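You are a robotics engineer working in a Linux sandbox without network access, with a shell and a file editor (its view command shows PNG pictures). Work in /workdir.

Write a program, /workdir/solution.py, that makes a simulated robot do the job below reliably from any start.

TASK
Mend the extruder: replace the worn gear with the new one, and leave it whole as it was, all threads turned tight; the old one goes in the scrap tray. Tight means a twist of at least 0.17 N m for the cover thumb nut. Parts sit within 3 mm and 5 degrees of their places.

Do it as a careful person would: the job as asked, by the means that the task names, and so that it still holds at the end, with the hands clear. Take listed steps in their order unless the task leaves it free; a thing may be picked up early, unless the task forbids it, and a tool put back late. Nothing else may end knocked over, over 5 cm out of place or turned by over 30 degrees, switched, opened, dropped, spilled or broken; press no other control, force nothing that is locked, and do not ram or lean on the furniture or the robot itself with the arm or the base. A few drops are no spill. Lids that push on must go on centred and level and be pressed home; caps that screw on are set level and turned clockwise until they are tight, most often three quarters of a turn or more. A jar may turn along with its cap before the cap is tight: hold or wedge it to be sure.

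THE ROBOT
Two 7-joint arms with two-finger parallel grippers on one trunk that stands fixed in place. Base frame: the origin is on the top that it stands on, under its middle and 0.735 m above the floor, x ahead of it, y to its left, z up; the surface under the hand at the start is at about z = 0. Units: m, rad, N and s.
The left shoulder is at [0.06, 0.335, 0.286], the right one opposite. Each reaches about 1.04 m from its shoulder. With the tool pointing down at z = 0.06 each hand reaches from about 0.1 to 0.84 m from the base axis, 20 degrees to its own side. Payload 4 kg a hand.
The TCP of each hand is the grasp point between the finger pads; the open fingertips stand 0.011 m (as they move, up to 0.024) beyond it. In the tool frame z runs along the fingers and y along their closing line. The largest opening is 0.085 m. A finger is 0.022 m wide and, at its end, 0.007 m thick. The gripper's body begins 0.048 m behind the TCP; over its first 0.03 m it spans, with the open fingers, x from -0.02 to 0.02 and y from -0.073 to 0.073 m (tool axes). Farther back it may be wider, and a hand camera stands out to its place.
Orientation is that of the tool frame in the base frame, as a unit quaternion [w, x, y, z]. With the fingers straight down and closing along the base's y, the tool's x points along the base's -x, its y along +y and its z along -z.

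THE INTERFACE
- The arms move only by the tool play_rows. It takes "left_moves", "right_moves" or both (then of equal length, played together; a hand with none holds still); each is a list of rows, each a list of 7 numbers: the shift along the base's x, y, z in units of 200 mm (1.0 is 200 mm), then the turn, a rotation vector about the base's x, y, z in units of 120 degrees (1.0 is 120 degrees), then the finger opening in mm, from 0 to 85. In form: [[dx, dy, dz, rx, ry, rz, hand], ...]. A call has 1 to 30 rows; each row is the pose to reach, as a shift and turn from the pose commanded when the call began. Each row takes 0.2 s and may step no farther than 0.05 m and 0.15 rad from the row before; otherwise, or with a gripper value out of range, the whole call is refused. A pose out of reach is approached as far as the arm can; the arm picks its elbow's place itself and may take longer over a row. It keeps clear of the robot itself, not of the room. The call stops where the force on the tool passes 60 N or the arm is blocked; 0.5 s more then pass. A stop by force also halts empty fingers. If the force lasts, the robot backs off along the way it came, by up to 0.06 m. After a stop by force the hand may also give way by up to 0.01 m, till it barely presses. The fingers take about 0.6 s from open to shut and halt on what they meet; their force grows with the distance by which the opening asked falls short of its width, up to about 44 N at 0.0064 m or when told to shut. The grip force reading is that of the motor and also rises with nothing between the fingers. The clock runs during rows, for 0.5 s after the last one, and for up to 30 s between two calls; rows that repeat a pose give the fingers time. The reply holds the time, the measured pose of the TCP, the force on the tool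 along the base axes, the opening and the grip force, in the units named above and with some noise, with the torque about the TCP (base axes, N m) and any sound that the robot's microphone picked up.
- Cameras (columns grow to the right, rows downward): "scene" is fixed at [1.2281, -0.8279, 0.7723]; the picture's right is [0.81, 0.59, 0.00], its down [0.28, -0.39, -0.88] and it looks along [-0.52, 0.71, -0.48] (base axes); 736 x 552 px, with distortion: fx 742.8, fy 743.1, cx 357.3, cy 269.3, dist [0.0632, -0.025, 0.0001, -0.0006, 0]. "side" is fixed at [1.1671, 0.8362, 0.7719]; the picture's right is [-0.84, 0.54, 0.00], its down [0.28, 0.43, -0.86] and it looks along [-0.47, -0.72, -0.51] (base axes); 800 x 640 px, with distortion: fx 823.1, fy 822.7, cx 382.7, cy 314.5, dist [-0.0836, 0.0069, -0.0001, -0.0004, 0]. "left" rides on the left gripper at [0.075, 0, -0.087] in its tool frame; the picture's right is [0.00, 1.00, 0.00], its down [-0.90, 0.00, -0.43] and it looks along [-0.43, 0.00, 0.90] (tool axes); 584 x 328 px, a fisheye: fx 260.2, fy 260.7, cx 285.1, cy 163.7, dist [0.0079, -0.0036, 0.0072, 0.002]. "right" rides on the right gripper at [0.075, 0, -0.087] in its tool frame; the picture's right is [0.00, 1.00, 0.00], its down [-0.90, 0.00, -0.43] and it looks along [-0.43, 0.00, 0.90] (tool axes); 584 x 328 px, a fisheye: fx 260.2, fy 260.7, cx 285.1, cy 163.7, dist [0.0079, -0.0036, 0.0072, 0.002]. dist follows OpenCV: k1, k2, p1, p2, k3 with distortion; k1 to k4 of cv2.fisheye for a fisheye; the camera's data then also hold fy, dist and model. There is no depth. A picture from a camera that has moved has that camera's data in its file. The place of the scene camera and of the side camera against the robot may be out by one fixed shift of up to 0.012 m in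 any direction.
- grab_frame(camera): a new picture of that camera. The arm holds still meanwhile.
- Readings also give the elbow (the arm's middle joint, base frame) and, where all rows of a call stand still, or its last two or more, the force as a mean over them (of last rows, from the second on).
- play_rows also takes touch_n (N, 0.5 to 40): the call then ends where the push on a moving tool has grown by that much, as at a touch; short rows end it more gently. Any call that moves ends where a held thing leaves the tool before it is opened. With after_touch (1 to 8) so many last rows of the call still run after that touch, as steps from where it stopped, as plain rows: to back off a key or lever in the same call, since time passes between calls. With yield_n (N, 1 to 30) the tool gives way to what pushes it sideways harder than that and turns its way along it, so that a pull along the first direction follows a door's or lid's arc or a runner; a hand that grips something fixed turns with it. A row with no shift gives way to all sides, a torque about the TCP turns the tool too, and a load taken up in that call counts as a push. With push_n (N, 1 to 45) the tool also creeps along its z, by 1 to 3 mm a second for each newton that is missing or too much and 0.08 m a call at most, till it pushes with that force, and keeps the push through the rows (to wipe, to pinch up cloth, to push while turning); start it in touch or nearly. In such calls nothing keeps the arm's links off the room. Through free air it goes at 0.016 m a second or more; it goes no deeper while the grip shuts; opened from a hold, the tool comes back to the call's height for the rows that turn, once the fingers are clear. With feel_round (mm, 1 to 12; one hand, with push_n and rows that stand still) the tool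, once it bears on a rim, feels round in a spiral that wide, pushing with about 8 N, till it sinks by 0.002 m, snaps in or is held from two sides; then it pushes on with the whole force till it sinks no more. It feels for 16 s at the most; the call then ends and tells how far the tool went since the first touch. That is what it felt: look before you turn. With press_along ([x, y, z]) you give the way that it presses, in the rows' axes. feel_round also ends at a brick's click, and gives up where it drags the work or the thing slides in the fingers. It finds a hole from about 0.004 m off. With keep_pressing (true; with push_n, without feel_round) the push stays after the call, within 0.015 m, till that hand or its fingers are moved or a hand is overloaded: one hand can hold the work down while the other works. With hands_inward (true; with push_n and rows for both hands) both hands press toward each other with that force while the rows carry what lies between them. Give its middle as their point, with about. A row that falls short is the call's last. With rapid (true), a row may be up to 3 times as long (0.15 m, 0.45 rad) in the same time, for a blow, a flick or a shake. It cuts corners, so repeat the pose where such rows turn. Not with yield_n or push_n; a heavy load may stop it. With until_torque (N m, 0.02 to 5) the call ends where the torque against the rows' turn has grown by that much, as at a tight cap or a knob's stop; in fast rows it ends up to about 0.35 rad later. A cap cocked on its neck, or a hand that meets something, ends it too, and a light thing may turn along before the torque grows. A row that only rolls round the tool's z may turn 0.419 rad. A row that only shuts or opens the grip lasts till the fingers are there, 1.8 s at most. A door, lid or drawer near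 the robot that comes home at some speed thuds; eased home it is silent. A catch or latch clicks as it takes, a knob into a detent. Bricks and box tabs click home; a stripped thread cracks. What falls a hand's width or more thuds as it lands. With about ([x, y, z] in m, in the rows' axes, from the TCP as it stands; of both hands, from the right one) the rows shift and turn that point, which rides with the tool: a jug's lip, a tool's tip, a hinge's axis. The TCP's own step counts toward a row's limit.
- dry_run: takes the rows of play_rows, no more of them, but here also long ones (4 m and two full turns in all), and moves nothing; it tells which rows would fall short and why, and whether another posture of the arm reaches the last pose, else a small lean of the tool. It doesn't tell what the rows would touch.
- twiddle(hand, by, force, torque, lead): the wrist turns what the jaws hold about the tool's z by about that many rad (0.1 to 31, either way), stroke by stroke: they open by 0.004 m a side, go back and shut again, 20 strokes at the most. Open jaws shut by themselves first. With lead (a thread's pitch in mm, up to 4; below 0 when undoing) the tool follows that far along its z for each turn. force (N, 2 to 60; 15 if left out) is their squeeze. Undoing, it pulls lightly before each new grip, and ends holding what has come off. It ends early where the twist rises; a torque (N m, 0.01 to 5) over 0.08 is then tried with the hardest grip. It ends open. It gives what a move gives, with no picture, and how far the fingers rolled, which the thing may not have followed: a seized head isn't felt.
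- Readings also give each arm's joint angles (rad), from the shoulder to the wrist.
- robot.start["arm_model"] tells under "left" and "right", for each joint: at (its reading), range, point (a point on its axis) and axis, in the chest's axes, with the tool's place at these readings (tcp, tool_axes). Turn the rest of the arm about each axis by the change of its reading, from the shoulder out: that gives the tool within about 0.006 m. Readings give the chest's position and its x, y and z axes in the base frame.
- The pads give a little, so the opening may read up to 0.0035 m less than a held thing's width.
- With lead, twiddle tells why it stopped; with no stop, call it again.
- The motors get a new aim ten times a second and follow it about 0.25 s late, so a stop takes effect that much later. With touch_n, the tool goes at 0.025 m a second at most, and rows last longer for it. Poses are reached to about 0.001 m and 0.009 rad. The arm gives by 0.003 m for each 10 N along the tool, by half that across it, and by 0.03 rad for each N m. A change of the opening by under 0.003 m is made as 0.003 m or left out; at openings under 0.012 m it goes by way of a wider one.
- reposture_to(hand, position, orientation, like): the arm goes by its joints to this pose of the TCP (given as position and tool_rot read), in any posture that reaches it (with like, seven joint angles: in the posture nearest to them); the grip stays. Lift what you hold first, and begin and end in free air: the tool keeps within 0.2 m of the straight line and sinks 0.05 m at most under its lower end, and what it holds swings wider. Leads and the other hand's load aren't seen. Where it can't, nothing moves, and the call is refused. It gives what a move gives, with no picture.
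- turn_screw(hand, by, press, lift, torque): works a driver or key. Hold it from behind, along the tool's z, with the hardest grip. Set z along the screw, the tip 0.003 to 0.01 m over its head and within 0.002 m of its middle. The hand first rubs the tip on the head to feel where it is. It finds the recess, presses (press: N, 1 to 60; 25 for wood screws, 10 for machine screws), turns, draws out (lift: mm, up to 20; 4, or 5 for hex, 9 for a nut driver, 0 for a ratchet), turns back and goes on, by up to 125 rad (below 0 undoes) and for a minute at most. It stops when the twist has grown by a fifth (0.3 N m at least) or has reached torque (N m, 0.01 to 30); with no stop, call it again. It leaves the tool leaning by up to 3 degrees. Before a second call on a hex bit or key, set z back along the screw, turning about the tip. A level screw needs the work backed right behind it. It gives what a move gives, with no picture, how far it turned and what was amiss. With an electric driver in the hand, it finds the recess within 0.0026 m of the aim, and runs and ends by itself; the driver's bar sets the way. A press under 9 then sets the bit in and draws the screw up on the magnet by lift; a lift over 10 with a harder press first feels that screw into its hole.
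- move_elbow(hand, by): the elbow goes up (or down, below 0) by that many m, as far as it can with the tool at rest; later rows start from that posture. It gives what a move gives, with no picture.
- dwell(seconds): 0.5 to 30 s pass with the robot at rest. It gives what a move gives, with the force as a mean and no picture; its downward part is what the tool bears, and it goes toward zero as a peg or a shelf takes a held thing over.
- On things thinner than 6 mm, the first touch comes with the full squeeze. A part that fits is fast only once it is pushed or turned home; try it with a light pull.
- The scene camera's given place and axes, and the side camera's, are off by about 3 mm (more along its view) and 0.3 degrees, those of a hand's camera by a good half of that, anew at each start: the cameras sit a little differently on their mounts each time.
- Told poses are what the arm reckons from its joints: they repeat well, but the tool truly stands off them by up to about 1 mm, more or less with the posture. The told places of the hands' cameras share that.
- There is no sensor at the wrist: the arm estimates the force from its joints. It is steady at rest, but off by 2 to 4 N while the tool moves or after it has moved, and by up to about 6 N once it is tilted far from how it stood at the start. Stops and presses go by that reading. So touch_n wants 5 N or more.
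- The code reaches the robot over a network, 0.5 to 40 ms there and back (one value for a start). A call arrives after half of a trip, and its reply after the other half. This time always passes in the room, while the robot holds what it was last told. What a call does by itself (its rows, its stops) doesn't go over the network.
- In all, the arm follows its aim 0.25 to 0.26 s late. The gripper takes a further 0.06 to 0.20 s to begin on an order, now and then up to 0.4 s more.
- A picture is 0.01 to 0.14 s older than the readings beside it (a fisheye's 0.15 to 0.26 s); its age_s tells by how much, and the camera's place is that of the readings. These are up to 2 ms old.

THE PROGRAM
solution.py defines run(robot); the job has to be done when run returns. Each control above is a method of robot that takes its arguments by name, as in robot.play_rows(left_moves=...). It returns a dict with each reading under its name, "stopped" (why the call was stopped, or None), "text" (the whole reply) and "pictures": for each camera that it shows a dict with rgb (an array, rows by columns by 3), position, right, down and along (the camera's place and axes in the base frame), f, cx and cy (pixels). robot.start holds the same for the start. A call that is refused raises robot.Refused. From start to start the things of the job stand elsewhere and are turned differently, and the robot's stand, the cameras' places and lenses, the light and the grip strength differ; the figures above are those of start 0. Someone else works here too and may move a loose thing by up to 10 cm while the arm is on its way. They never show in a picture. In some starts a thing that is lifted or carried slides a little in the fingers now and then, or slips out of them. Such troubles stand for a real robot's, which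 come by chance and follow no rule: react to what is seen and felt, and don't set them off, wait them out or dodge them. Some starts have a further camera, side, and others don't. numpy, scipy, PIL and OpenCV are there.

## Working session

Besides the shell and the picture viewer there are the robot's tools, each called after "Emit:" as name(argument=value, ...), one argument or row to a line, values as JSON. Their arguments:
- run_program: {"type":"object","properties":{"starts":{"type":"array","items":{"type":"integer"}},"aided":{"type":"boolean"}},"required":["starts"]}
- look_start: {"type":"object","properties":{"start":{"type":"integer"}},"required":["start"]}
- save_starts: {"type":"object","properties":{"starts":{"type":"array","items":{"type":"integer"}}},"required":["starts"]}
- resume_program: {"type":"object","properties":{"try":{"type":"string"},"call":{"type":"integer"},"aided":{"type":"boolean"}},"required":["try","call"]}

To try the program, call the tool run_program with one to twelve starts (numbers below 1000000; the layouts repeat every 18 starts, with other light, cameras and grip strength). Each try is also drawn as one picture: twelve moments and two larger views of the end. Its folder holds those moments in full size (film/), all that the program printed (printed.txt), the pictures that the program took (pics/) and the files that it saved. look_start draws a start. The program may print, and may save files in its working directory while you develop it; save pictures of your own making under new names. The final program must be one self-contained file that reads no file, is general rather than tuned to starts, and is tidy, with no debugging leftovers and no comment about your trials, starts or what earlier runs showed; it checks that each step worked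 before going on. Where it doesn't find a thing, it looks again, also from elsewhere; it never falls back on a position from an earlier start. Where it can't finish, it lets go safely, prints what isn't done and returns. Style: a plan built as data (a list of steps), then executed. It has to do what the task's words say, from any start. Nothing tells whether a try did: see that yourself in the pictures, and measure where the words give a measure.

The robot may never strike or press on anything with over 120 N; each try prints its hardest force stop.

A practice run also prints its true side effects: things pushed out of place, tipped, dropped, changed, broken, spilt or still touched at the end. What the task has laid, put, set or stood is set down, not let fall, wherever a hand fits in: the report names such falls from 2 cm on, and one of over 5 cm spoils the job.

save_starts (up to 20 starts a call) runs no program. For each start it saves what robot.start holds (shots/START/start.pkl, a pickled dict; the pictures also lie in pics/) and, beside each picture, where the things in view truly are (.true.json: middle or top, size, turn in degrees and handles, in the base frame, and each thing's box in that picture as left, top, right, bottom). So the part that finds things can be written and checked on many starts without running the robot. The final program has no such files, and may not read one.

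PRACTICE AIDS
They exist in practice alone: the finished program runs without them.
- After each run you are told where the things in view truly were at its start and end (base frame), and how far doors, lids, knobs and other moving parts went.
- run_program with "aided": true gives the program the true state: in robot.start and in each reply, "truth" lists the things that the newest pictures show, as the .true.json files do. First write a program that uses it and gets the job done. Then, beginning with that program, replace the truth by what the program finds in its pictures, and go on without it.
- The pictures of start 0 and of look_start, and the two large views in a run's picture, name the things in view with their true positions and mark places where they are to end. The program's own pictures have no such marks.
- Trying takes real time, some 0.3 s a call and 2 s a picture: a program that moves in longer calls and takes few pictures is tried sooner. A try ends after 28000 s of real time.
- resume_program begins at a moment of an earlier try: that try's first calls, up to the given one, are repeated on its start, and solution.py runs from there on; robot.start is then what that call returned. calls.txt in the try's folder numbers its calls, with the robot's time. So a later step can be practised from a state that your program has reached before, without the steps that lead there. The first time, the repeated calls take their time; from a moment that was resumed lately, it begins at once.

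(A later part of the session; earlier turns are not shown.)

```bash
cd /workdir; ls runs; for d in runs/009* runs/01*; do echo == $d; grep -E "^gear|TRUE new|stopped|\[['\"]" $d/printed.txt | grep -v "force on the tool changed" | cut -c1-250; done
```

```text
002_start0
003_start0
004_start0
005_start0
006_start0
007_start0
008_start0
009_start1
009_start2
009_start3
009_start4
009_start5
009_start6
009_start7
009_start8
== runs/009_start1
gear [0.472, -0.012, 0.024] [ 0.472 -0.012  0.024] tray [0.645, 0.155, 0.023] [{'name': 'scrap tray', 'centre': [0.645, 0.155, 0.023], 'size': [0.1, 0.085, 0.024], 'yaw': 90.0, 'tilt': 0, 'foot_top_z': [0.011, 0.035]}]
      TRUE new gear [0.472, -0.034, 0.024] -63.0 1 [0.011, 0.037]
      TRUE new gear [0.472, -0.066, 0.024] -59.0 0 [0.011, 0.036]
      TRUE new gear [0.471, -0.078, 0.024] -58.0 0 [0.011, 0.036]
      TRUE new gear [0.471, -0.079, 0.149] -58.0 1 [0.136, 0.162]
      TRUE new gear [0.472, -0.079, 0.024] -58.0 0 [0.011, 0.036]
      TRUE new gear [0.472, -0.079, 0.149] -58.0 0 [0.136, 0.162]
      TRUE new gear [0.472, -0.079, 0.024] -58.0 0 [0.011, 0.036]
== runs/009_start2
gear [0.51, 0.254, 0.024] [0.51  0.254 0.024] tray [0.645, 0.255, 0.023] [{'name': 'scrap tray', 'centre': [0.645, 0.255, 0.023], 'size': [0.1, 0.085, 0.024], 'yaw': 90.0, 'tilt': 0, 'foot_top_z': [0.011, 0.035]}]
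      TRUE new gear [0.51, 0.254, 0.024] -136.0 0 [0.011, 0.036]
      TRUE new gear [0.511, 0.254, 0.149] -136.0 0 [0.136, 0.161]
      TRUE new gear [0.511, 0.255, 0.024] -136.0 0 [0.011, 0.036]
      TRUE new gear [0.512, 0.255, 0.149] -136.0 0 [0.136, 0.161]
      TRUE new gear [0.512, 0.255, 0.024] -136.0 0 [0.011, 0.036]
      TRUE new gear [0.512, 0.255, 0.149] -136.0 0 [0.136, 0.162]
      TRUE new gear [0.513, 0.256, 0.024] -136.0 0 [0.011, 0.036]
== runs/009_start3
gear [0.417, 0.028, 0.024] [0.417 0.028 0.024] tray [0.446, 0.157, 0.023] [{'name': 'scrap tray', 'centre': [0.446, 0.157, 0.023], 'size': [0.1, 0.085, 0.024], 'yaw': -82.0, 'tilt': 0, 'foot_top_z': [0.011, 0.035]}]
      TRUE new gear [0.417, 0.028, 0.024] 160.0 0 [0.011, 0.036]
      TRUE new gear [0.417, 0.028, 0.148] 160.0 0 [0.136, 0.161]
      TRUE new gear [0.418, 0.028, 0.024] 160.0 0 [0.011, 0.036]
      TRUE new gear [0.418, 0.028, 0.148] 161.0 0 [0.136, 0.161]
      TRUE new gear [0.417, 0.028, 0.024] 161.0 0 [0.011, 0.036]
      TRUE new gear [0.417, 0.028, 0.149] 161.0 0 [0.136, 0.161]
      TRUE new gear [0.418, 0.028, 0.024] 161.0 0 [0.011, 0.036]
== runs/009_start4
gear [0.565, 0.11, 0.024] [0.565 0.11  0.024] tray [0.645, 0.155, 0.023] [{'name': 'scrap tray', 'centre': [0.645, 0.155, 0.023], 'size': [0.1, 0.085, 0.024], 'yaw': 90.0, 'tilt': 0, 'foot_top_z': [0.011, 0.035]}]
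      TRUE new gear [0.565, 0.11, 0.024] 1.0 0 [0.011, 0.036]
      TRUE new gear [0.564, 0.11, 0.149] 1.0 0 [0.136, 0.162]
      TRUE new gear [0.565, 0.11, 0.024] 1.0 0 [0.011, 0.036]
      TRUE new gear [0.565, 0.111, 0.149] 1.0 0 [0.136, 0.161]
      TRUE new gear [0.565, 0.11, 0.024] 1.0 0 [0.011, 0.036]
      TRUE new gear [0.565, 0.11, 0.149] 1.0 1 [0.136, 0.161]
      TRUE new gear [0.565, 0.11, 0.024] 1.0 0 [0.011, 0.036]
== runs/009_start5
go t=4.0 p(532.1 -266.7 269.0) e(-37.9 -76.7 9.0) tilt(0.1 -0.0) yaw=-43.9 F(-0.4 0.7 -0.6) T(-0.14 -0.17 -0.02) o=85.1/0 j7=-3.06 ez=0.44 ['right hand out of reach, approached as far as the arm can: row 6 (row 6: joint 6, 7 at its end (1 is at the s
go t=6.0 p(530.8 -228.5 165.8) e(-39.2 -108.5 15.8) tilt(0.0 -0.3) yaw=-43.4 F(0.3 -0.4 0.1) T(0.11 -0.21 0.01) o=85.1/0 j7=-3.06 ez=0.33 ['right hand out of reach, approached as far as the arm can: row 1 (row 1: joint 6, 7 at its end (1 is at the sh
roll t=6.8 p(529.5 -228.9 165.5) e(-40.5 -108.9 15.5) tilt(0.6 0.1) yaw=-43.9 F(0.6 -0.6 0.1) T(0.17 -0.14 -0.03) o=85.1/0 j7=-3.06 ez=0.34 ['right hand out of reach, approached as far as the arm can: row 1 (row 1: joint 6, 7 at its end (1 is at the 
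gear [0.517, 0.047, 0.024] [0.517 0.047 0.024] tray [0.645, 0.105, 0.023] [{'name': 'scrap tray', 'centre': [0.645, 0.105, 0.023], 'size': [0.1, 0.085, 0.024], 'yaw': 90.0, 'tilt': 0, 'foot_top_z': [0.011, 0.035]}]
      TRUE new gear [0.517, 0.047, 0.024] 77.0 0 [0.011, 0.036]
      TRUE new gear [0.517, 0.047, 0.024] 77.0 0 [0.011, 0.036]
      TRUE new gear [0.517, 0.047, 0.024] 77.0 0 [0.011, 0.036]
      TRUE new gear [0.517, 0.047, 0.024] 77.0 0 [0.011, 0.036]
      TRUE new gear [0.517, 0.047, 0.024] 77.0 0 [0.011, 0.036]
      TRUE new gear [0.517, 0.047, 0.024] 77.0 0 [0.011, 0.036]
      TRUE new gear [0.517, 0.047, 0.024] 77.0 0 [0.011, 0.036]
== runs/009_start6
gear [0.49, 0.157, 0.024] [0.49  0.157 0.024] tray [0.595, 0.205, 0.023] [{'name': 'scrap tray', 'centre': [0.595, 0.205, 0.023], 'size': [0.1, 0.085, 0.024], 'yaw': 90.0, 'tilt': 0, 'foot_top_z': [0.011, 0.035]}]
      TRUE new gear [0.49, 0.157, 0.024] 36.0 0 [0.011, 0.036]
      TRUE new gear [0.49, 0.157, 0.148] 36.0 0 [0.136, 0.161]
      TRUE new gear [0.49, 0.157, 0.024] 36.0 0 [0.011, 0.036]
      TRUE new gear [0.489, 0.158, 0.149] 36.0 0 [0.136, 0.161]
      TRUE new gear [0.49, 0.158, 0.024] 36.0 0 [0.011, 0.036]
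      TRUE new gear [0.49, 0.158, 0.148] 36.0 0 [0.135, 0.161]
      TRUE new gear [0.49, 0.158, 0.024] 36.0 0 [0.011, 0.036]
== runs/009_start7
gear [0.467, 0.041, 0.024] [0.467 0.041 0.024] tray None [{'name': 'scrap tray', 'centre': [0.645, 0.155, 0.023], 'size': [0.1, 0.085, 0.024], 'yaw': 90.0, 'tilt': 0, 'foot_top_z': [0.011, 0.035]}]
      TRUE new gear [0.467, 0.041, 0.024] 147.0 0 [0.011, 0.036]
      TRUE new gear [0.467, 0.041, 0.148] 147.0 0 [0.136, 0.161]
      TRUE new gear [0.467, 0.042, 0.024] 147.0 0 [0.011, 0.036]
      TRUE new gear [0.468, 0.042, 0.146] 147.0 0 [0.133, 0.158]
      TRUE new gear [0.468, 0.042, 0.024] 147.0 0 [0.011, 0.036]
      TRUE new gear [0.468, 0.042, 0.149] 147.0 0 [0.136, 0.162]
      TRUE new gear [0.468, 0.041, 0.024] 147.0 0 [0.011, 0.036]
== runs/009_start8
gear [0.462, -0.01, 0.024] [ 0.462 -0.01   0.024] tray None [{'name': 'scrap tray', 'centre': [0.645, 0.105, 0.023], 'size': [0.1, 0.085, 0.024], 'yaw': 90.0, 'tilt': 0, 'foot_top_z': [0.011, 0.035]}]
      TRUE new gear [0.462, -0.01, 0.024] 147.0 0 [0.011, 0.036]
      TRUE new gear [0.463, -0.011, 0.148] 147.0 0 [0.136, 0.161]
      TRUE new gear [0.463, -0.011, 0.024] 147.0 0 [0.011, 0.036]
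      TRUE new gear [0.462, -0.013, 0.148] 146.0 0 [0.136, 0.161]
      TRUE new gear [0.463, -0.012, 0.024] 146.0 0 [0.011, 0.036]
      TRUE new gear [0.464, -0.013, 0.148] 146.0 0 [0.136, 0.161]
      TRUE new gear [0.464, -0.014, 0.024] 146.0 0 [0.011, 0.036]
== runs/01*grep: runs/01*/printed.txt: No such file or directory
```

```bash
cd /workdir; ls; ls dev runs; cat dev/lib1.py; cat dev/vw.py
```

```text
dev
pics
runs
shots
solution.py
start0
v
dev:
cal0.npy
e1.py
e2.py
e3.py
e4.py
e5.py
e6.py
e7.py
g1.py
g2.py
g3.py
g4.py
g5.py
geo.py
lib0.py
lib1.py
vw.py

runs:
002_start0
003_start0
004_start0
005_start0
006_start0
007_start0
008_start0
009_start1
009_start2
009_start3
009_start4
009_start5
009_start6
009_start7
009_start8
import numpy as np, cv2, pickle, time
from scipy.spatial.transform import Rotation as Rot

DOWN = np.diag([-1.0, 1.0, -1.0])
def rz(a): return Rot.from_rotvec([0, 0, a]).as_matrix()
def ry(a): return Rot.from_rotvec([0, a, 0]).as_matrix()
def rx(a): return Rot.from_rotvec([a, 0, 0]).as_matrix()
def q2m(q): return Rot.from_quat([q[1], q[2], q[3], q[0]]).as_matrix()
def down(yaw_deg=0): return rz(np.radians(yaw_deg)) @ DOWN
def rv(R): return Rot.from_matrix(R).as_rotvec()
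def rm(v): return Rot.from_rotvec(v).as_matrix()

class Arm:
    def __init__(s, robot, h):
        s.r = robot; s.h = h; s.L = dict(robot.start); s.grip = min(85, s.L[h + '_opening'] * 1000); s.sync()
    def sync(s): s.p = s.pos(); s.R = s.rot()
    def pos(s): return np.array(s.L[s.h + '_position'])
    def rot(s): return q2m(s.L[s.h + '_tool_rot'])
    def F(s): return np.array(s.L[s.h + '_force'])
    def j7(s): return s.L[s.h + '_joint angles'][6]
    def opening(s): return s.L[s.h + '_opening'] * 1000
    def show(s, tag, rep=None):
        L = s.L; h = s.h
        z = s.rot()[:, 2]; y = s.rot()[:, 1]
        f = lambda v, n=1: '(' + ' '.join(f'{x:.{n}f}' for x in v) + ')'
        extra = [l for l in rep['text'].split('\n') if not l.startswith(('left_', 'right_', 'chest', 't:')) and 'joints allow' not in l] if rep else ''
        print(f"{tag} t={L['t']} p{f(s.pos()*1000)} e{f((s.pos()-s.p)*1000)} tilt{f(np.degrees(z[:2]))} yaw={np.degrees(np.arctan2(-y[0],y[1])):.1f} F{f(s.F())} T{f(L[h+'_torque'],2)} o={s.opening():.1f}/{L[h+'_gripper_force']:.0f} j7={s.j7():.2f} ez={L[h+'_elbow'][2]:.2f}", extra or '')
    def rows(s, rows, tag='rows', **kw):
        out = [[*map(float, np.array(d) / 0.2), *map(float, np.array(w) / np.radians(120)), float(g)] for d, w, g in rows]
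        rep = s.r.play_rows(**{s.h + '_moves': out}, **kw); s.L.update(rep)
        d, w, s.grip = rows[-1]
        s.p = s.p + d; s.R = rm(w) @ s.R
        s.show(tag, rep)
        if rep['stopped'] or 'push_n' in kw or 'yield_n' in kw: s.sync()
        return rep
    def rel(s, d=(0, 0, 0), w=(0, 0, 0), grip=None, step=0.04, astep=0.145, hold=0, tag='rel', **kw):
        d = np.array(d, float); w = np.array(w, float)
        g = s.grip if grip is None else grip
        n = int(max(1, np.ceil(np.linalg.norm(d) / step), np.ceil(np.linalg.norm(w) / astep)))
        parts = int(np.ceil((n + hold) / 30)); n = int(np.ceil(n / parts))
        for _ in range(parts):
            rows = [(d / parts * k / n, w / parts * k / n, g) for k in range(1, n + 1)]
            rep = s.rows(rows + [rows[-1]] * min(hold, 30 - n), tag, **kw)
            if rep['stopped']: break
        return rep
    def go(s, p=None, R=None, tag='go', **kw):
        p = s.p if p is None else np.array(p, float); R = s.R if R is None else R
        return s.rel(p - s.p, rv(R @ s.R.T), tag=tag, **kw)
    def jaw(s, mm, hold=0): return s.rel(grip=mm, hold=hold, tag=f'jaw{mm}')
    def roll(s, a, **kw): return s.rel(w=[0, 0, a], astep=0.41, tag='roll', **kw)
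    def pic(s, name, cam=None):
        cam = cam or s.h
        rep = s.r.grab_frame(camera=cam); s.L.update(rep)
        p = dict(rep['pictures'][cam])
        p['state'] = {k: v for k, v in s.L.items() if k not in ('pictures', 'text', 'arm_model')}
        pickle.dump(p, open(f'{name}.pkl', 'wb'))
        return p
    def tw(s, **kw):
        rep = s.r.twiddle(hand=s.h, **kw); s.L.update(rep); s.show(f'twiddle {kw}', rep)
        s.sync(); s.grip = min(85, s.opening()); return rep
    def tr(s, *names):
        for t in s.L.get('truth', []):
            if any(n in t['name'] for n in names): print('      TRUE', t['name'], t.get('centre'), t['yaw'], t.get('tilt'), t.get('foot_top_z'))
def truth(robot, name):
    return [t for t in robot.start['truth'] if t['name'] == name]
Z = np.array([0, 0, 1.0]); O = np.zeros(3)
import sys,pickle,numpy as np,cv2,json
from PIL import Image
def load(p):
    if p.endswith('.pkl'): return pickle.load(open(p,'rb'))
    d=json.load(open(p[:-4]+'.json')); d={k:(np.array(v) if isinstance(v,list) else v) for k,v in d.items()}
    d['rgb']=np.array(Image.open(p).convert('RGB')); return d
def project(c,P):
    P=np.asarray(P,float)-c['position']
    x=P@c['right'];y=P@c['down'];z=P@c['along']
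    k=c['dist']
    if c['model']=='fisheye':
        r=np.hypot(x,y)+1e-12; t=np.arctan2(r,z); t2=t*t
        s=t*(1+t2*(k[0]+t2*(k[1]+t2*(k[2]+t2*k[3]))))/r
        u,v=x*s,y*s
    else:
        a,b=x/z,y/z; r2=a*a+b*b; g=1+r2*(k[0]+r2*(k[1]+r2*k[4]))
        u=a*g+2*k[2]*a*b+k[3]*(r2+2*a*a); v=b*g+k[2]*(r2+2*b*b)+2*k[3]*a*b
    return np.stack([c['f']*u+c['cx'],c['fy']*v+c['cy']],-1)
def ray(c,uv):
    uv=np.asarray(uv,float).reshape(-1,1,2)
    K=np.array([[c['f'],0,c['cx']],[0,c['fy'],c['cy']],[0,0,1]])
    if c['model']=='fisheye': n=cv2.fisheye.undistortPoints(uv,K,np.array(c['dist'],float))
    else: n=cv2.undistortPoints(uv,K,np.array(c['dist'],float))
    n=n.reshape(-1,2)
    d=n[:,:1]*c['right']+n[:,1:]*c['down']+c['along']
    return d/np.linalg.norm(d,axis=1,keepdims=True)
def onz(c,uv,z):
    d=ray(c,uv); return c['position']+d*((z-c['position'][2])/d[:,2])[:,None]
def ortho(c,cx,cy,z,hx,hy,res):
    xs=np.arange(-hx,hx,res)+cx; ys=np.arange(-hy,hy,res)+cy
    X,Y=np.meshgrid(xs,ys,indexing='ij')
    uv=project(c,np.stack([X,Y,np.full_like(X,z)],-1)).astype(np.float32)
    return cv2.remap(c['rgb'],uv[...,0],uv[...,1],cv2.INTER_CUBIC)
def gam(im,g=0.7): return (255*(im/255.)**g).astype(np.uint8)
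def sheet(ims,cols,out):
    h=max(i.shape[0] for i in ims); w=max(i.shape[1] for i in ims); rows=-(-len(ims)//cols)
    W=np.zeros((rows*h,cols*w,3),np.uint8)
    for k,i in enumerate(ims): W[k//cols*h:k//cols*h+i.shape[0],k%cols*w:k%cols*w+i.shape[1]]=i
    Image.fromarray(W).save(out)
def crop(c,box,s,g=0.7):
    im=c['rgb'][box[1]:box[3],box[0]:box[2]]
    return gam(cv2.resize(im,None,fx=s,fy=s,interpolation=cv2.INTER_CUBIC),g)
if __name__=='__main__':
    a=sys.argv[1:]; out=a[0]; cols=int(a[1]); s=float(a[2]); box=[int(x) for x in a[3].split(',')]
    sheet([crop(load(p),box,s) for p in a[4:]],cols,out)
```

```bash
cd /workdir; cat dev/geo.py; cat dev/g2.py; cat dev/e7.py
```

```text
import sys; sys.path.insert(0,'/workdir/dev')
from vw import *
from scipy.spatial.transform import Rotation as Rot
from scipy.optimize import least_squares
from scipy.ndimage import map_coordinates, gaussian_filter1d
def q2m(q): return Rot.from_quat([q[1], q[2], q[3], q[0]]).as_matrix()
def corrected(c,cal):
    A=np.stack([c['right'],c['down'],c['along']],1)
    u,_,vt=np.linalg.svd(A); A=u@vt
    d=dict(c); d['position']=c['position']+A@cal[:3]
    B=A@Rot.from_rotvec(cal[3:]).as_matrix()
    d['right'],d['down'],d['along']=B.T
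    return d
def circle(x,y,r,n,inside=False):
    a=np.arange(n)*2*np.pi/n; N=np.stack([np.cos(a),np.sin(a)],1)
    return np.array([x,y])+r*N, -N if inside else N
def rrect(hx,hy,r,step=0.003):
    P=[];N=[]
    for k,(sx,sy) in enumerate([(1,1),(-1,1),(-1,-1),(1,-1)]):
        a=(k+(np.arange(5)+.5)/5)*np.pi/2; n=np.stack([np.cos(a),np.sin(a)],1)
        P.append(np.array([sx*(hx-r),sy*(hy-r)])+r*n);N.append(n)
    for s in (1,-1):
        t=np.linspace(-hy+r,hy-r,34); P.append(np.stack([0*t+s*hx,t],1)); N.append(np.tile([s,0],(len(t),1)))
        t=np.linspace(-hx+r,hx-r,10); P.append(np.stack([t,0*t+s*hy],1)); N.append(np.tile([0,s],(len(t),1)))
    return np.concatenate(P),np.concatenate(N)
def place(P,N,pose,zt,zb,c):
    R=Rot.from_rotvec([0,0,pose[3]]).as_matrix()[:2,:2]
    P=P@R.T+pose[:2]; N=N@R.T
    facing=((c['position'][:2]-P)*N).sum(1)>0
    z=np.where(facing,zb,zt)+pose[2]
    return np.c_[P,z],np.c_[N,0*z]
def search(f,c,P,N,w):
    uv=project(c,P); T=np.cross([0,0,1],N); t=project(c,P+1e-4*T)-uv; t/=np.linalg.norm(t,axis=1,keepdims=True)
    n=np.c_[t[:,1],-t[:,0]]; n*=np.sign(((project(c,P+1e-4*N)-uv)*n).sum(1))[:,None]
    s=np.arange(-w-2,w+2.01,0.25)
    prof=0
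    for k in (-1,0,1):
        q=uv[:,None]+s[None,:,None]*n[:,None]+k*t[:,None]
        prof=prof+map_coordinates(f,[q[...,1],q[...,0]],order=1,mode='nearest')/3
    g=-gaussian_filter1d(prof,3,axis=1,order=1)[:,8:-8]*4; s=s[8:-8]
    i=np.clip(g.argmax(1),1,len(s)-2); k=np.arange(len(i))
    a,b,d=g[k,i-1],g[k,i],g[k,i+1]
    off=s[i]+0.25*np.clip(0.5*(a-d)/(a-2*b+d-1e-9),-1,1)
    return uv+off[:,None]*n,n,b
def teal(c):
    x=c['rgb'].astype(float); return ((x[...,1]+x[...,2])/2-x[...,0])
from geo import *
cal=np.zeros(6)
ims=[]
for f,p0 in [('002_start0/a1',[.57,-.07,.101,0]),('002_start0/a5',[.57,-.07,.101,0]),('005_start0/c3',[.462,-.227,.026,0]),('005_start0/c2',[.57,-.07,.153,0])]:
    c=load(f'/workdir/runs/{f}.pkl')
    def model(g):
        parts=[rrect(g[0],0.062,g[1]),circle(0,g[2],g[3],24,True),circle(0,-g[2],g[3],24,True)]
        if 'c' in f[-2:]: parts+=[circle(0,0,g[4],32,True),circle(0,g[5],g[6],12,True),circle(0,-g[5],g[6],12,True)]
        return np.concatenate([p[0] for p in parts]),np.concatenate([p[1] for p in parts])
    x=np.r_[p0,0,0,.024,.011,.031,.0078,.0143,.052,.0033]
    def pts(x):
        P,N=model(x[6:]); P,N=place(P,N,x[:4],0,-0.006,c)
        P[:,2]+=(P[:,0]-x[0])*x[4]+(P[:,1]-x[1])*x[5]
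        return P,N
    for w in (8,4,2,2):
        P,N=pts(x); q,n,s=search(teal(c),c,P,N,w); ok=s>8
        res=lambda x:((project(c,pts(x)[0])-q)*n).sum(1)[ok]
        o=least_squares(res,x,loss='cauchy',f_scale=0.3,x_scale=1e-3); x=o.x
    print(np.round(x*1000,2),np.median(abs(o.fun)).round(3))
    uv=project(c,pts(x)[0]); lo=np.maximum(uv.min(0).astype(int)-8,0); hi=uv.max(0).astype(int)+8; S=3.6
    im=crop(c,(*lo,*hi),S).copy(); r=((uv-q)*n).sum(1)
    for a,b,k in zip(uv,uv-n*r[:,None]*10,ok):
        if k: cv2.line(im,tuple(((a-lo+.5)*S).astype(int)),tuple(((b-lo+.5)*S).astype(int)),(255,0,0),1)
    ims.append(im)
sheet(ims[1:],3,'/workdir/v/a.png')
def tget(a, name):
    return [t for t in a.L['truth'] if t['name'] == name]
def run(robot):
    a = Arm(robot, 'right'); l = Arm(robot, 'left')
    T = {t['name']: t for t in robot.start['truth']}
    c = np.array(T['gear cover']['centre']); c[2] = 0
    l.go([0.45, 0.36, 0.33], down(45))
    a.go(c + [0, -0.07, 0.26], down(-90), hold=1); a.pic('s0')
    a.go(c + [0, -0.04, 0.16], hold=1); a.pic('k0')
    a.go(c + [0, 0.0, 0.15], hold=1); a.pic('k1')
    a.roll(-np.pi / 2, hold=1); a.pic('k2')
    a.roll(np.pi, hold=1); a.pic('k3')
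    a.go(c + [0.0, -0.2, 0.16], down(-90), grip=25, hold=1); a.pic('f0')
    a.go(c + [0.0, -0.2, 0.22], down(-90), hold=1); a.pic('s1'); a.pic('sc', 'scene')
    g = tget(a, 'new gear'); g = np.array(g[0]['centre'] if g else T['new gear']['centre'])
    print('gear', T['new gear']['centre'], g, 'tray', T.get('scrap tray', {}).get('centre'), tget(a, 'scrap tray'))
    b = a
    if np.hypot(g[0] - 0.06, g[1] + 0.335) > 0.68:
        a.go([0.45, -0.36, 0.3]); b = l
    yaw = (-179 if g[0] > c[0] else -1) if abs(g[1] - c[1]) < 0.12 else -90
    if b is l: yaw = 90
    b.go([g[0], g[1], 0.2], down(yaw), grip=30)
    b.go([g[0], g[1], 0.10], hold=1); b.pic('g0'); b.tr('new gear', 'tray')
    for i in range(3):
        g = tget(b, 'new gear')
        if not g or g[0]['tilt'] > 5: break
        g = np.array(g[0]['centre'])
        if np.hypot(*(g[:2] - b.p[:2])) > 0.01: b.go([b.p[0], b.p[1], 0.17]); b.go([g[0], g[1], 0.17])
        b.go([g[0], g[1], 0.0455]); b.jaw(0)
        b.rel(Z * 0.125); b.rel([0, -0.06, 0]); b.rel([0, 0.06, 0], hold=1); b.pic(f'h{i}'); b.tr('new gear')
        b.go([g[0], g[1], 0.06]); b.rel(-Z * 0.02, step=0.004, touch_n=6, tag='touch'); b.jaw(30); b.rel(Z * 0.05, hold=1); b.pic(f'p{i}'); b.tr('new gear')
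```

View /workdir/start0/pics/000_scene.png

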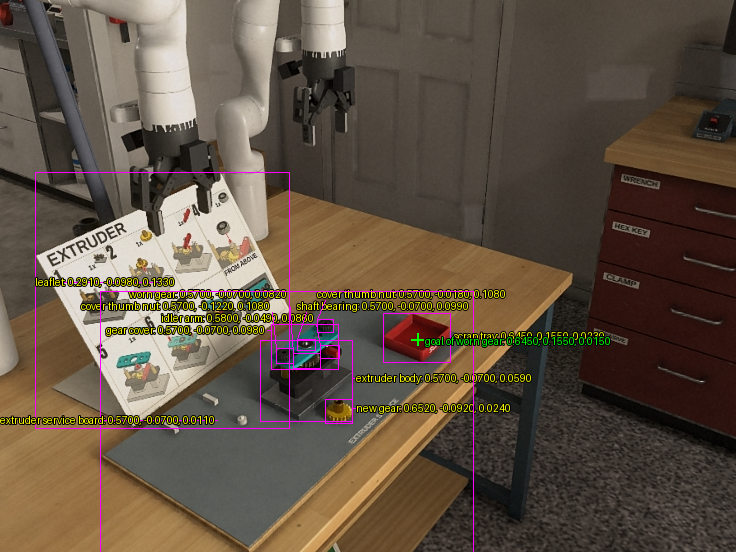

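```bash
cd /workdir; python3 dev/vw.py v/a.png 3 1 0,0,584,328 runs/009_start1/{s0,s1,k0,k1,k2,k3,f0,g0,h0}.pkl runs/009_start4/{s0,s1,k0}.pkl; cat dev/e3.py dev/e4.py
```

```text
def undo(a, n, name):
    a.go(n + [0, 0, 0.16], down(-90), grip=34)
    a.roll(-2.55 - a.j7())
    a.go(n + [0, 0, 0.128], step=0.01)
    S = 5.1; N = 13
    for i in range(9):
        rows = [(O, O, 0)] + [(O, Z * S * k / N, 0) for k in range(1, N + 1)]
        a.rows(rows, 'undo')
        if i >= 5:
            f0 = a.F()
            a.rel([0, 0, 0.004], step=0.002, hold=2, tag='pull')
            if a.F()[2] - f0[2] > -5: break
            a.rel([0, 0, -0.004], step=0.002)
        up = Z * 0.001 * S / 2 / np.pi
        rows = [(O, O, 32)] + [(up, O, 32)] + [(up, -Z * S * k / N, 32) for k in range(1, N + 1)]
        a.rows(rows, 'back')
    a.rel([0, 0, 0.025], step=0.01)
    a.roll(rv(down(-90) @ a.R.T)[2] if a.j7() < 2.5 else -np.radians(90))
    a.pic(name); a.tr('nut')
def put(a, p, z, R, grip):
    a.go([p[0], p[1], a.p[2]], R)
    a.go([p[0], p[1], z + 0.006])
    a.rel([0, 0, -0.014], step=0.002, touch_n=5, tag='touch')
    a.jaw(grip)
    a.rel([0, 0, 0.03], step=0.015)
def run(robot):
    a = Arm(robot, 'right'); l = Arm(robot, 'left')
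    c = np.array(truth(robot, 'gear cover')[0]['centre']); c[2] = 0
    l.go([0.45, 0.30, 0.35])
    a.go(c + [0, 0, 0.2], down(-90))
    for i in range(3): a.rel(tag='still')
    for d in ([.0003, 0, 0], [.0003, 0, 0], [-.0003, 0, 0], [0, 0, -.005], [0, 0, -.005], [0, 0, -.005], [0, 0, .005], [0, .001, 0], [0, -.001, 0]): a.rel(d, tag=f'step{d}')
    undo(a, c + [0, -0.052, 0], 'n0')
    put(a, c + [0.04, -0.13, 0], 0.037, down(-90), 36)
    a.go([a.p[0], a.p[1], 0.17])
    undo(a, c + [0, 0.052, 0], 'n1')
    put(a, c + [0.10, -0.13, 0], 0.037, down(-90), 36)
    a.go([a.p[0], a.p[1], 0.17])
    a.go(c + [0, 0, 0.15], down(-90), grip=62); a.pic('c0')
    a.go(c + [0, 0, 0.1135], step=0.01)
    a.jaw(0); a.pic('c1')
    for i in range(4): a.rel([0, 0, 0.003], step=0.0015)
    a.rel([0, 0, 0.04], step=0.01); a.pic('c2'); a.tr('cover', 'bear')
    put(a, c + [-0.108, -0.158, 0], 0.1135 - 0.095 + 0.021, down(-90), 62)
    a.pic('c3'); a.tr('cover', 'bear')
    a.go([a.p[0], a.p[1], 0.17], grip=85)
    a.go(c + [0, 0.03, 0.13], down(-90)); a.pic('d0')
    a.go(c + [0, -0.03, 0.13], down(-90)); a.pic('d1')
    a.go(c + [0.045, 0.0, 0.13], down(0)); a.pic('d2')
    a.go(c + [0.0, 0.0, 0.13], down(0)); a.pic('d3')
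    a.roll(-np.pi); a.pic('d4')
    a.roll(np.pi / 2)
def put(a, p, z, R, grip, name):
    a.go([p[0], p[1], a.p[2]], R)
    a.go([p[0], p[1], z + 0.006])
    a.rel([0, 0, -0.014], step=0.002, touch_n=5, tag='touch')
    zt = a.pos()[2]
    a.jaw(grip)
    a.rel([0, 0, 0.03], step=0.015, hold=1); a.pic(name)
    return np.array([p[0], p[1], zt])
def take(a, p, R, grip, name, up, top=0.17):
    a.go([a.p[0], a.p[1], top]); a.go([p[0], p[1], top], R, grip=grip)
    a.go(p + Z * 0.03, hold=1); a.pic(name + '0')
    a.go(p, step=0.01); a.jaw(0, hold=1); a.pic(name + '1')
    a.rel(Z * 0.006, step=0.002); a.rel(Z * up, step=0.006)
    a.go([a.p[0], a.p[1], top], hold=1); a.pic(name + '2')
def fit(a, p, R, free, name, grip):
    a.go([p[0], p[1], a.p[2]], R)
    a.go(p + Z * (free + 0.003), hold=1); a.pic(name + '3')
    a.rel(-Z * (free + 0.008), step=0.002, touch_n=8, tag='INSERT')
    print('   short by', (a.pos()[2] - p[2]) * 1000)
    if a.pos()[2] - p[2] > 0.002:
        a.pic(name + 'x')
        a.rel(hold=3, push_n=8, feel_round=3, tag='feel')
        print('   short by', (a.pos()[2] - p[2]) * 1000)
    a.jaw(grip); a.rel(Z * 0.03, step=0.01, hold=1); a.pic(name + '4')
def run(robot):
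    a = Arm(robot, 'right')
    c = np.array([0.57, -0.0698, 0]); R = down(-90)
    pb = c + [0, 0, 0.1195]; pi = c + [0.0095, 0.026, 0.097]; pg = c + [0, 0, 0.1035]
    take(a, pb, R, 42, 'b', 0.012); a.tr('bear')
    qb = put(a, c + [-0.02, -0.21, 0], 0.1195 - 0.083, R, 42, 'bp'); a.tr('bear')
    take(a, pi, R, 85, 'i', 0.012); a.tr('idler')
    qi = put(a, c + [0.08, -0.21, 0], 0.097 - 0.069, R, 85, 'ip'); a.tr('idler')
    take(a, pg, R, 28, 'w', 0.036); a.tr('worn', 'idler')
    put(a, c + [-0.05, 0.12, 0], 0.1035 - 0.058, R, 28, 'wp'); a.tr('worn')
    a.go([a.p[0], a.p[1], 0.15]); a.go(c + [0, -0.04, 0.14], grip=85, hold=1); a.pic('bare0')
    a.go(c + [0, 0.0, 0.14], hold=1); a.pic('bare1')
    take(a, np.array([0.652, -0.092, 0.0455]), down(-179), 28, 'g', 0.006); a.tr('new')
    fit(a, pg, down(-83), 0.037, 'g', 28); a.tr('new')
    take(a, qi, R, 85, 'I', 0.006); fit(a, pi, R, 0.015, 'I', 85); a.tr('idler')
    take(a, qb, R, 42, 'B', 0.006); fit(a, pb, R, 0.013, 'B', 42); a.tr('bear')
    take(a, np.array([0.4625, -0.2275, 0.0392]), R, 62, 'C', 0.006); fit(a, c + [0, 0, 0.1135], R, 0.014, 'C', 62); a.tr('cover', 'bear', 'idler', 'new')
    take(a, np.array([0.6105, -0.2002, 0.038]), R, 38, 'N', 0.006)
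    n = c + [0, -0.052, 0.128]
    a.go([n[0], n[1], a.p[2]], R); a.go(n + Z * 0.012, hold=1); a.pic('N3')
    a.rel(-Z * 0.012, step=0.002, touch_n=6, tag='NUT'); a.pic('N4'); a.tr('nut')
```

View /workdir/v/a.png

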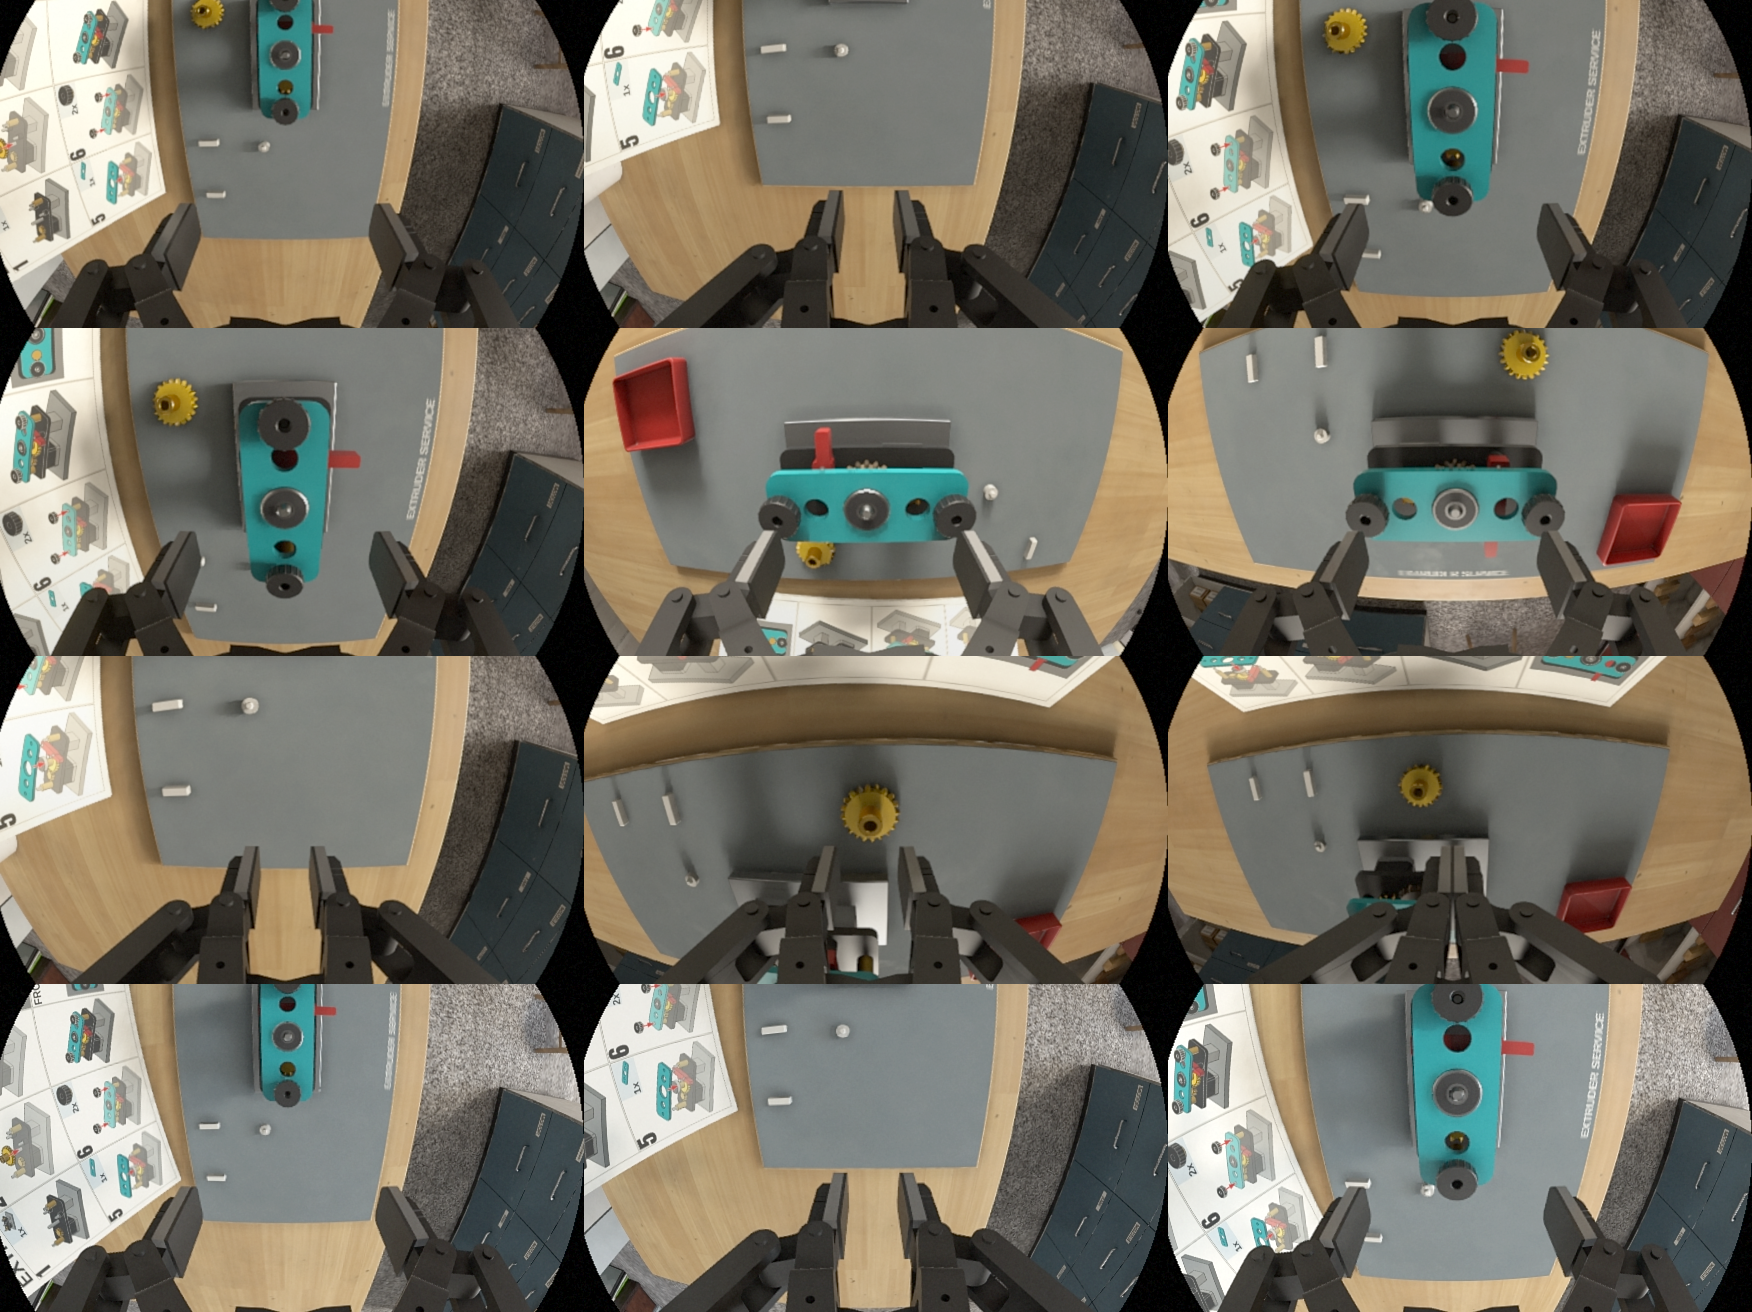

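```bash
cd /workdir; python3 dev/vw.py v/a.png 5 1.6 170,30,400,290 runs/006_start0/{g,I,B,C,N}{0,1,2,3,4}.pkl
```

```text
(no output)
```

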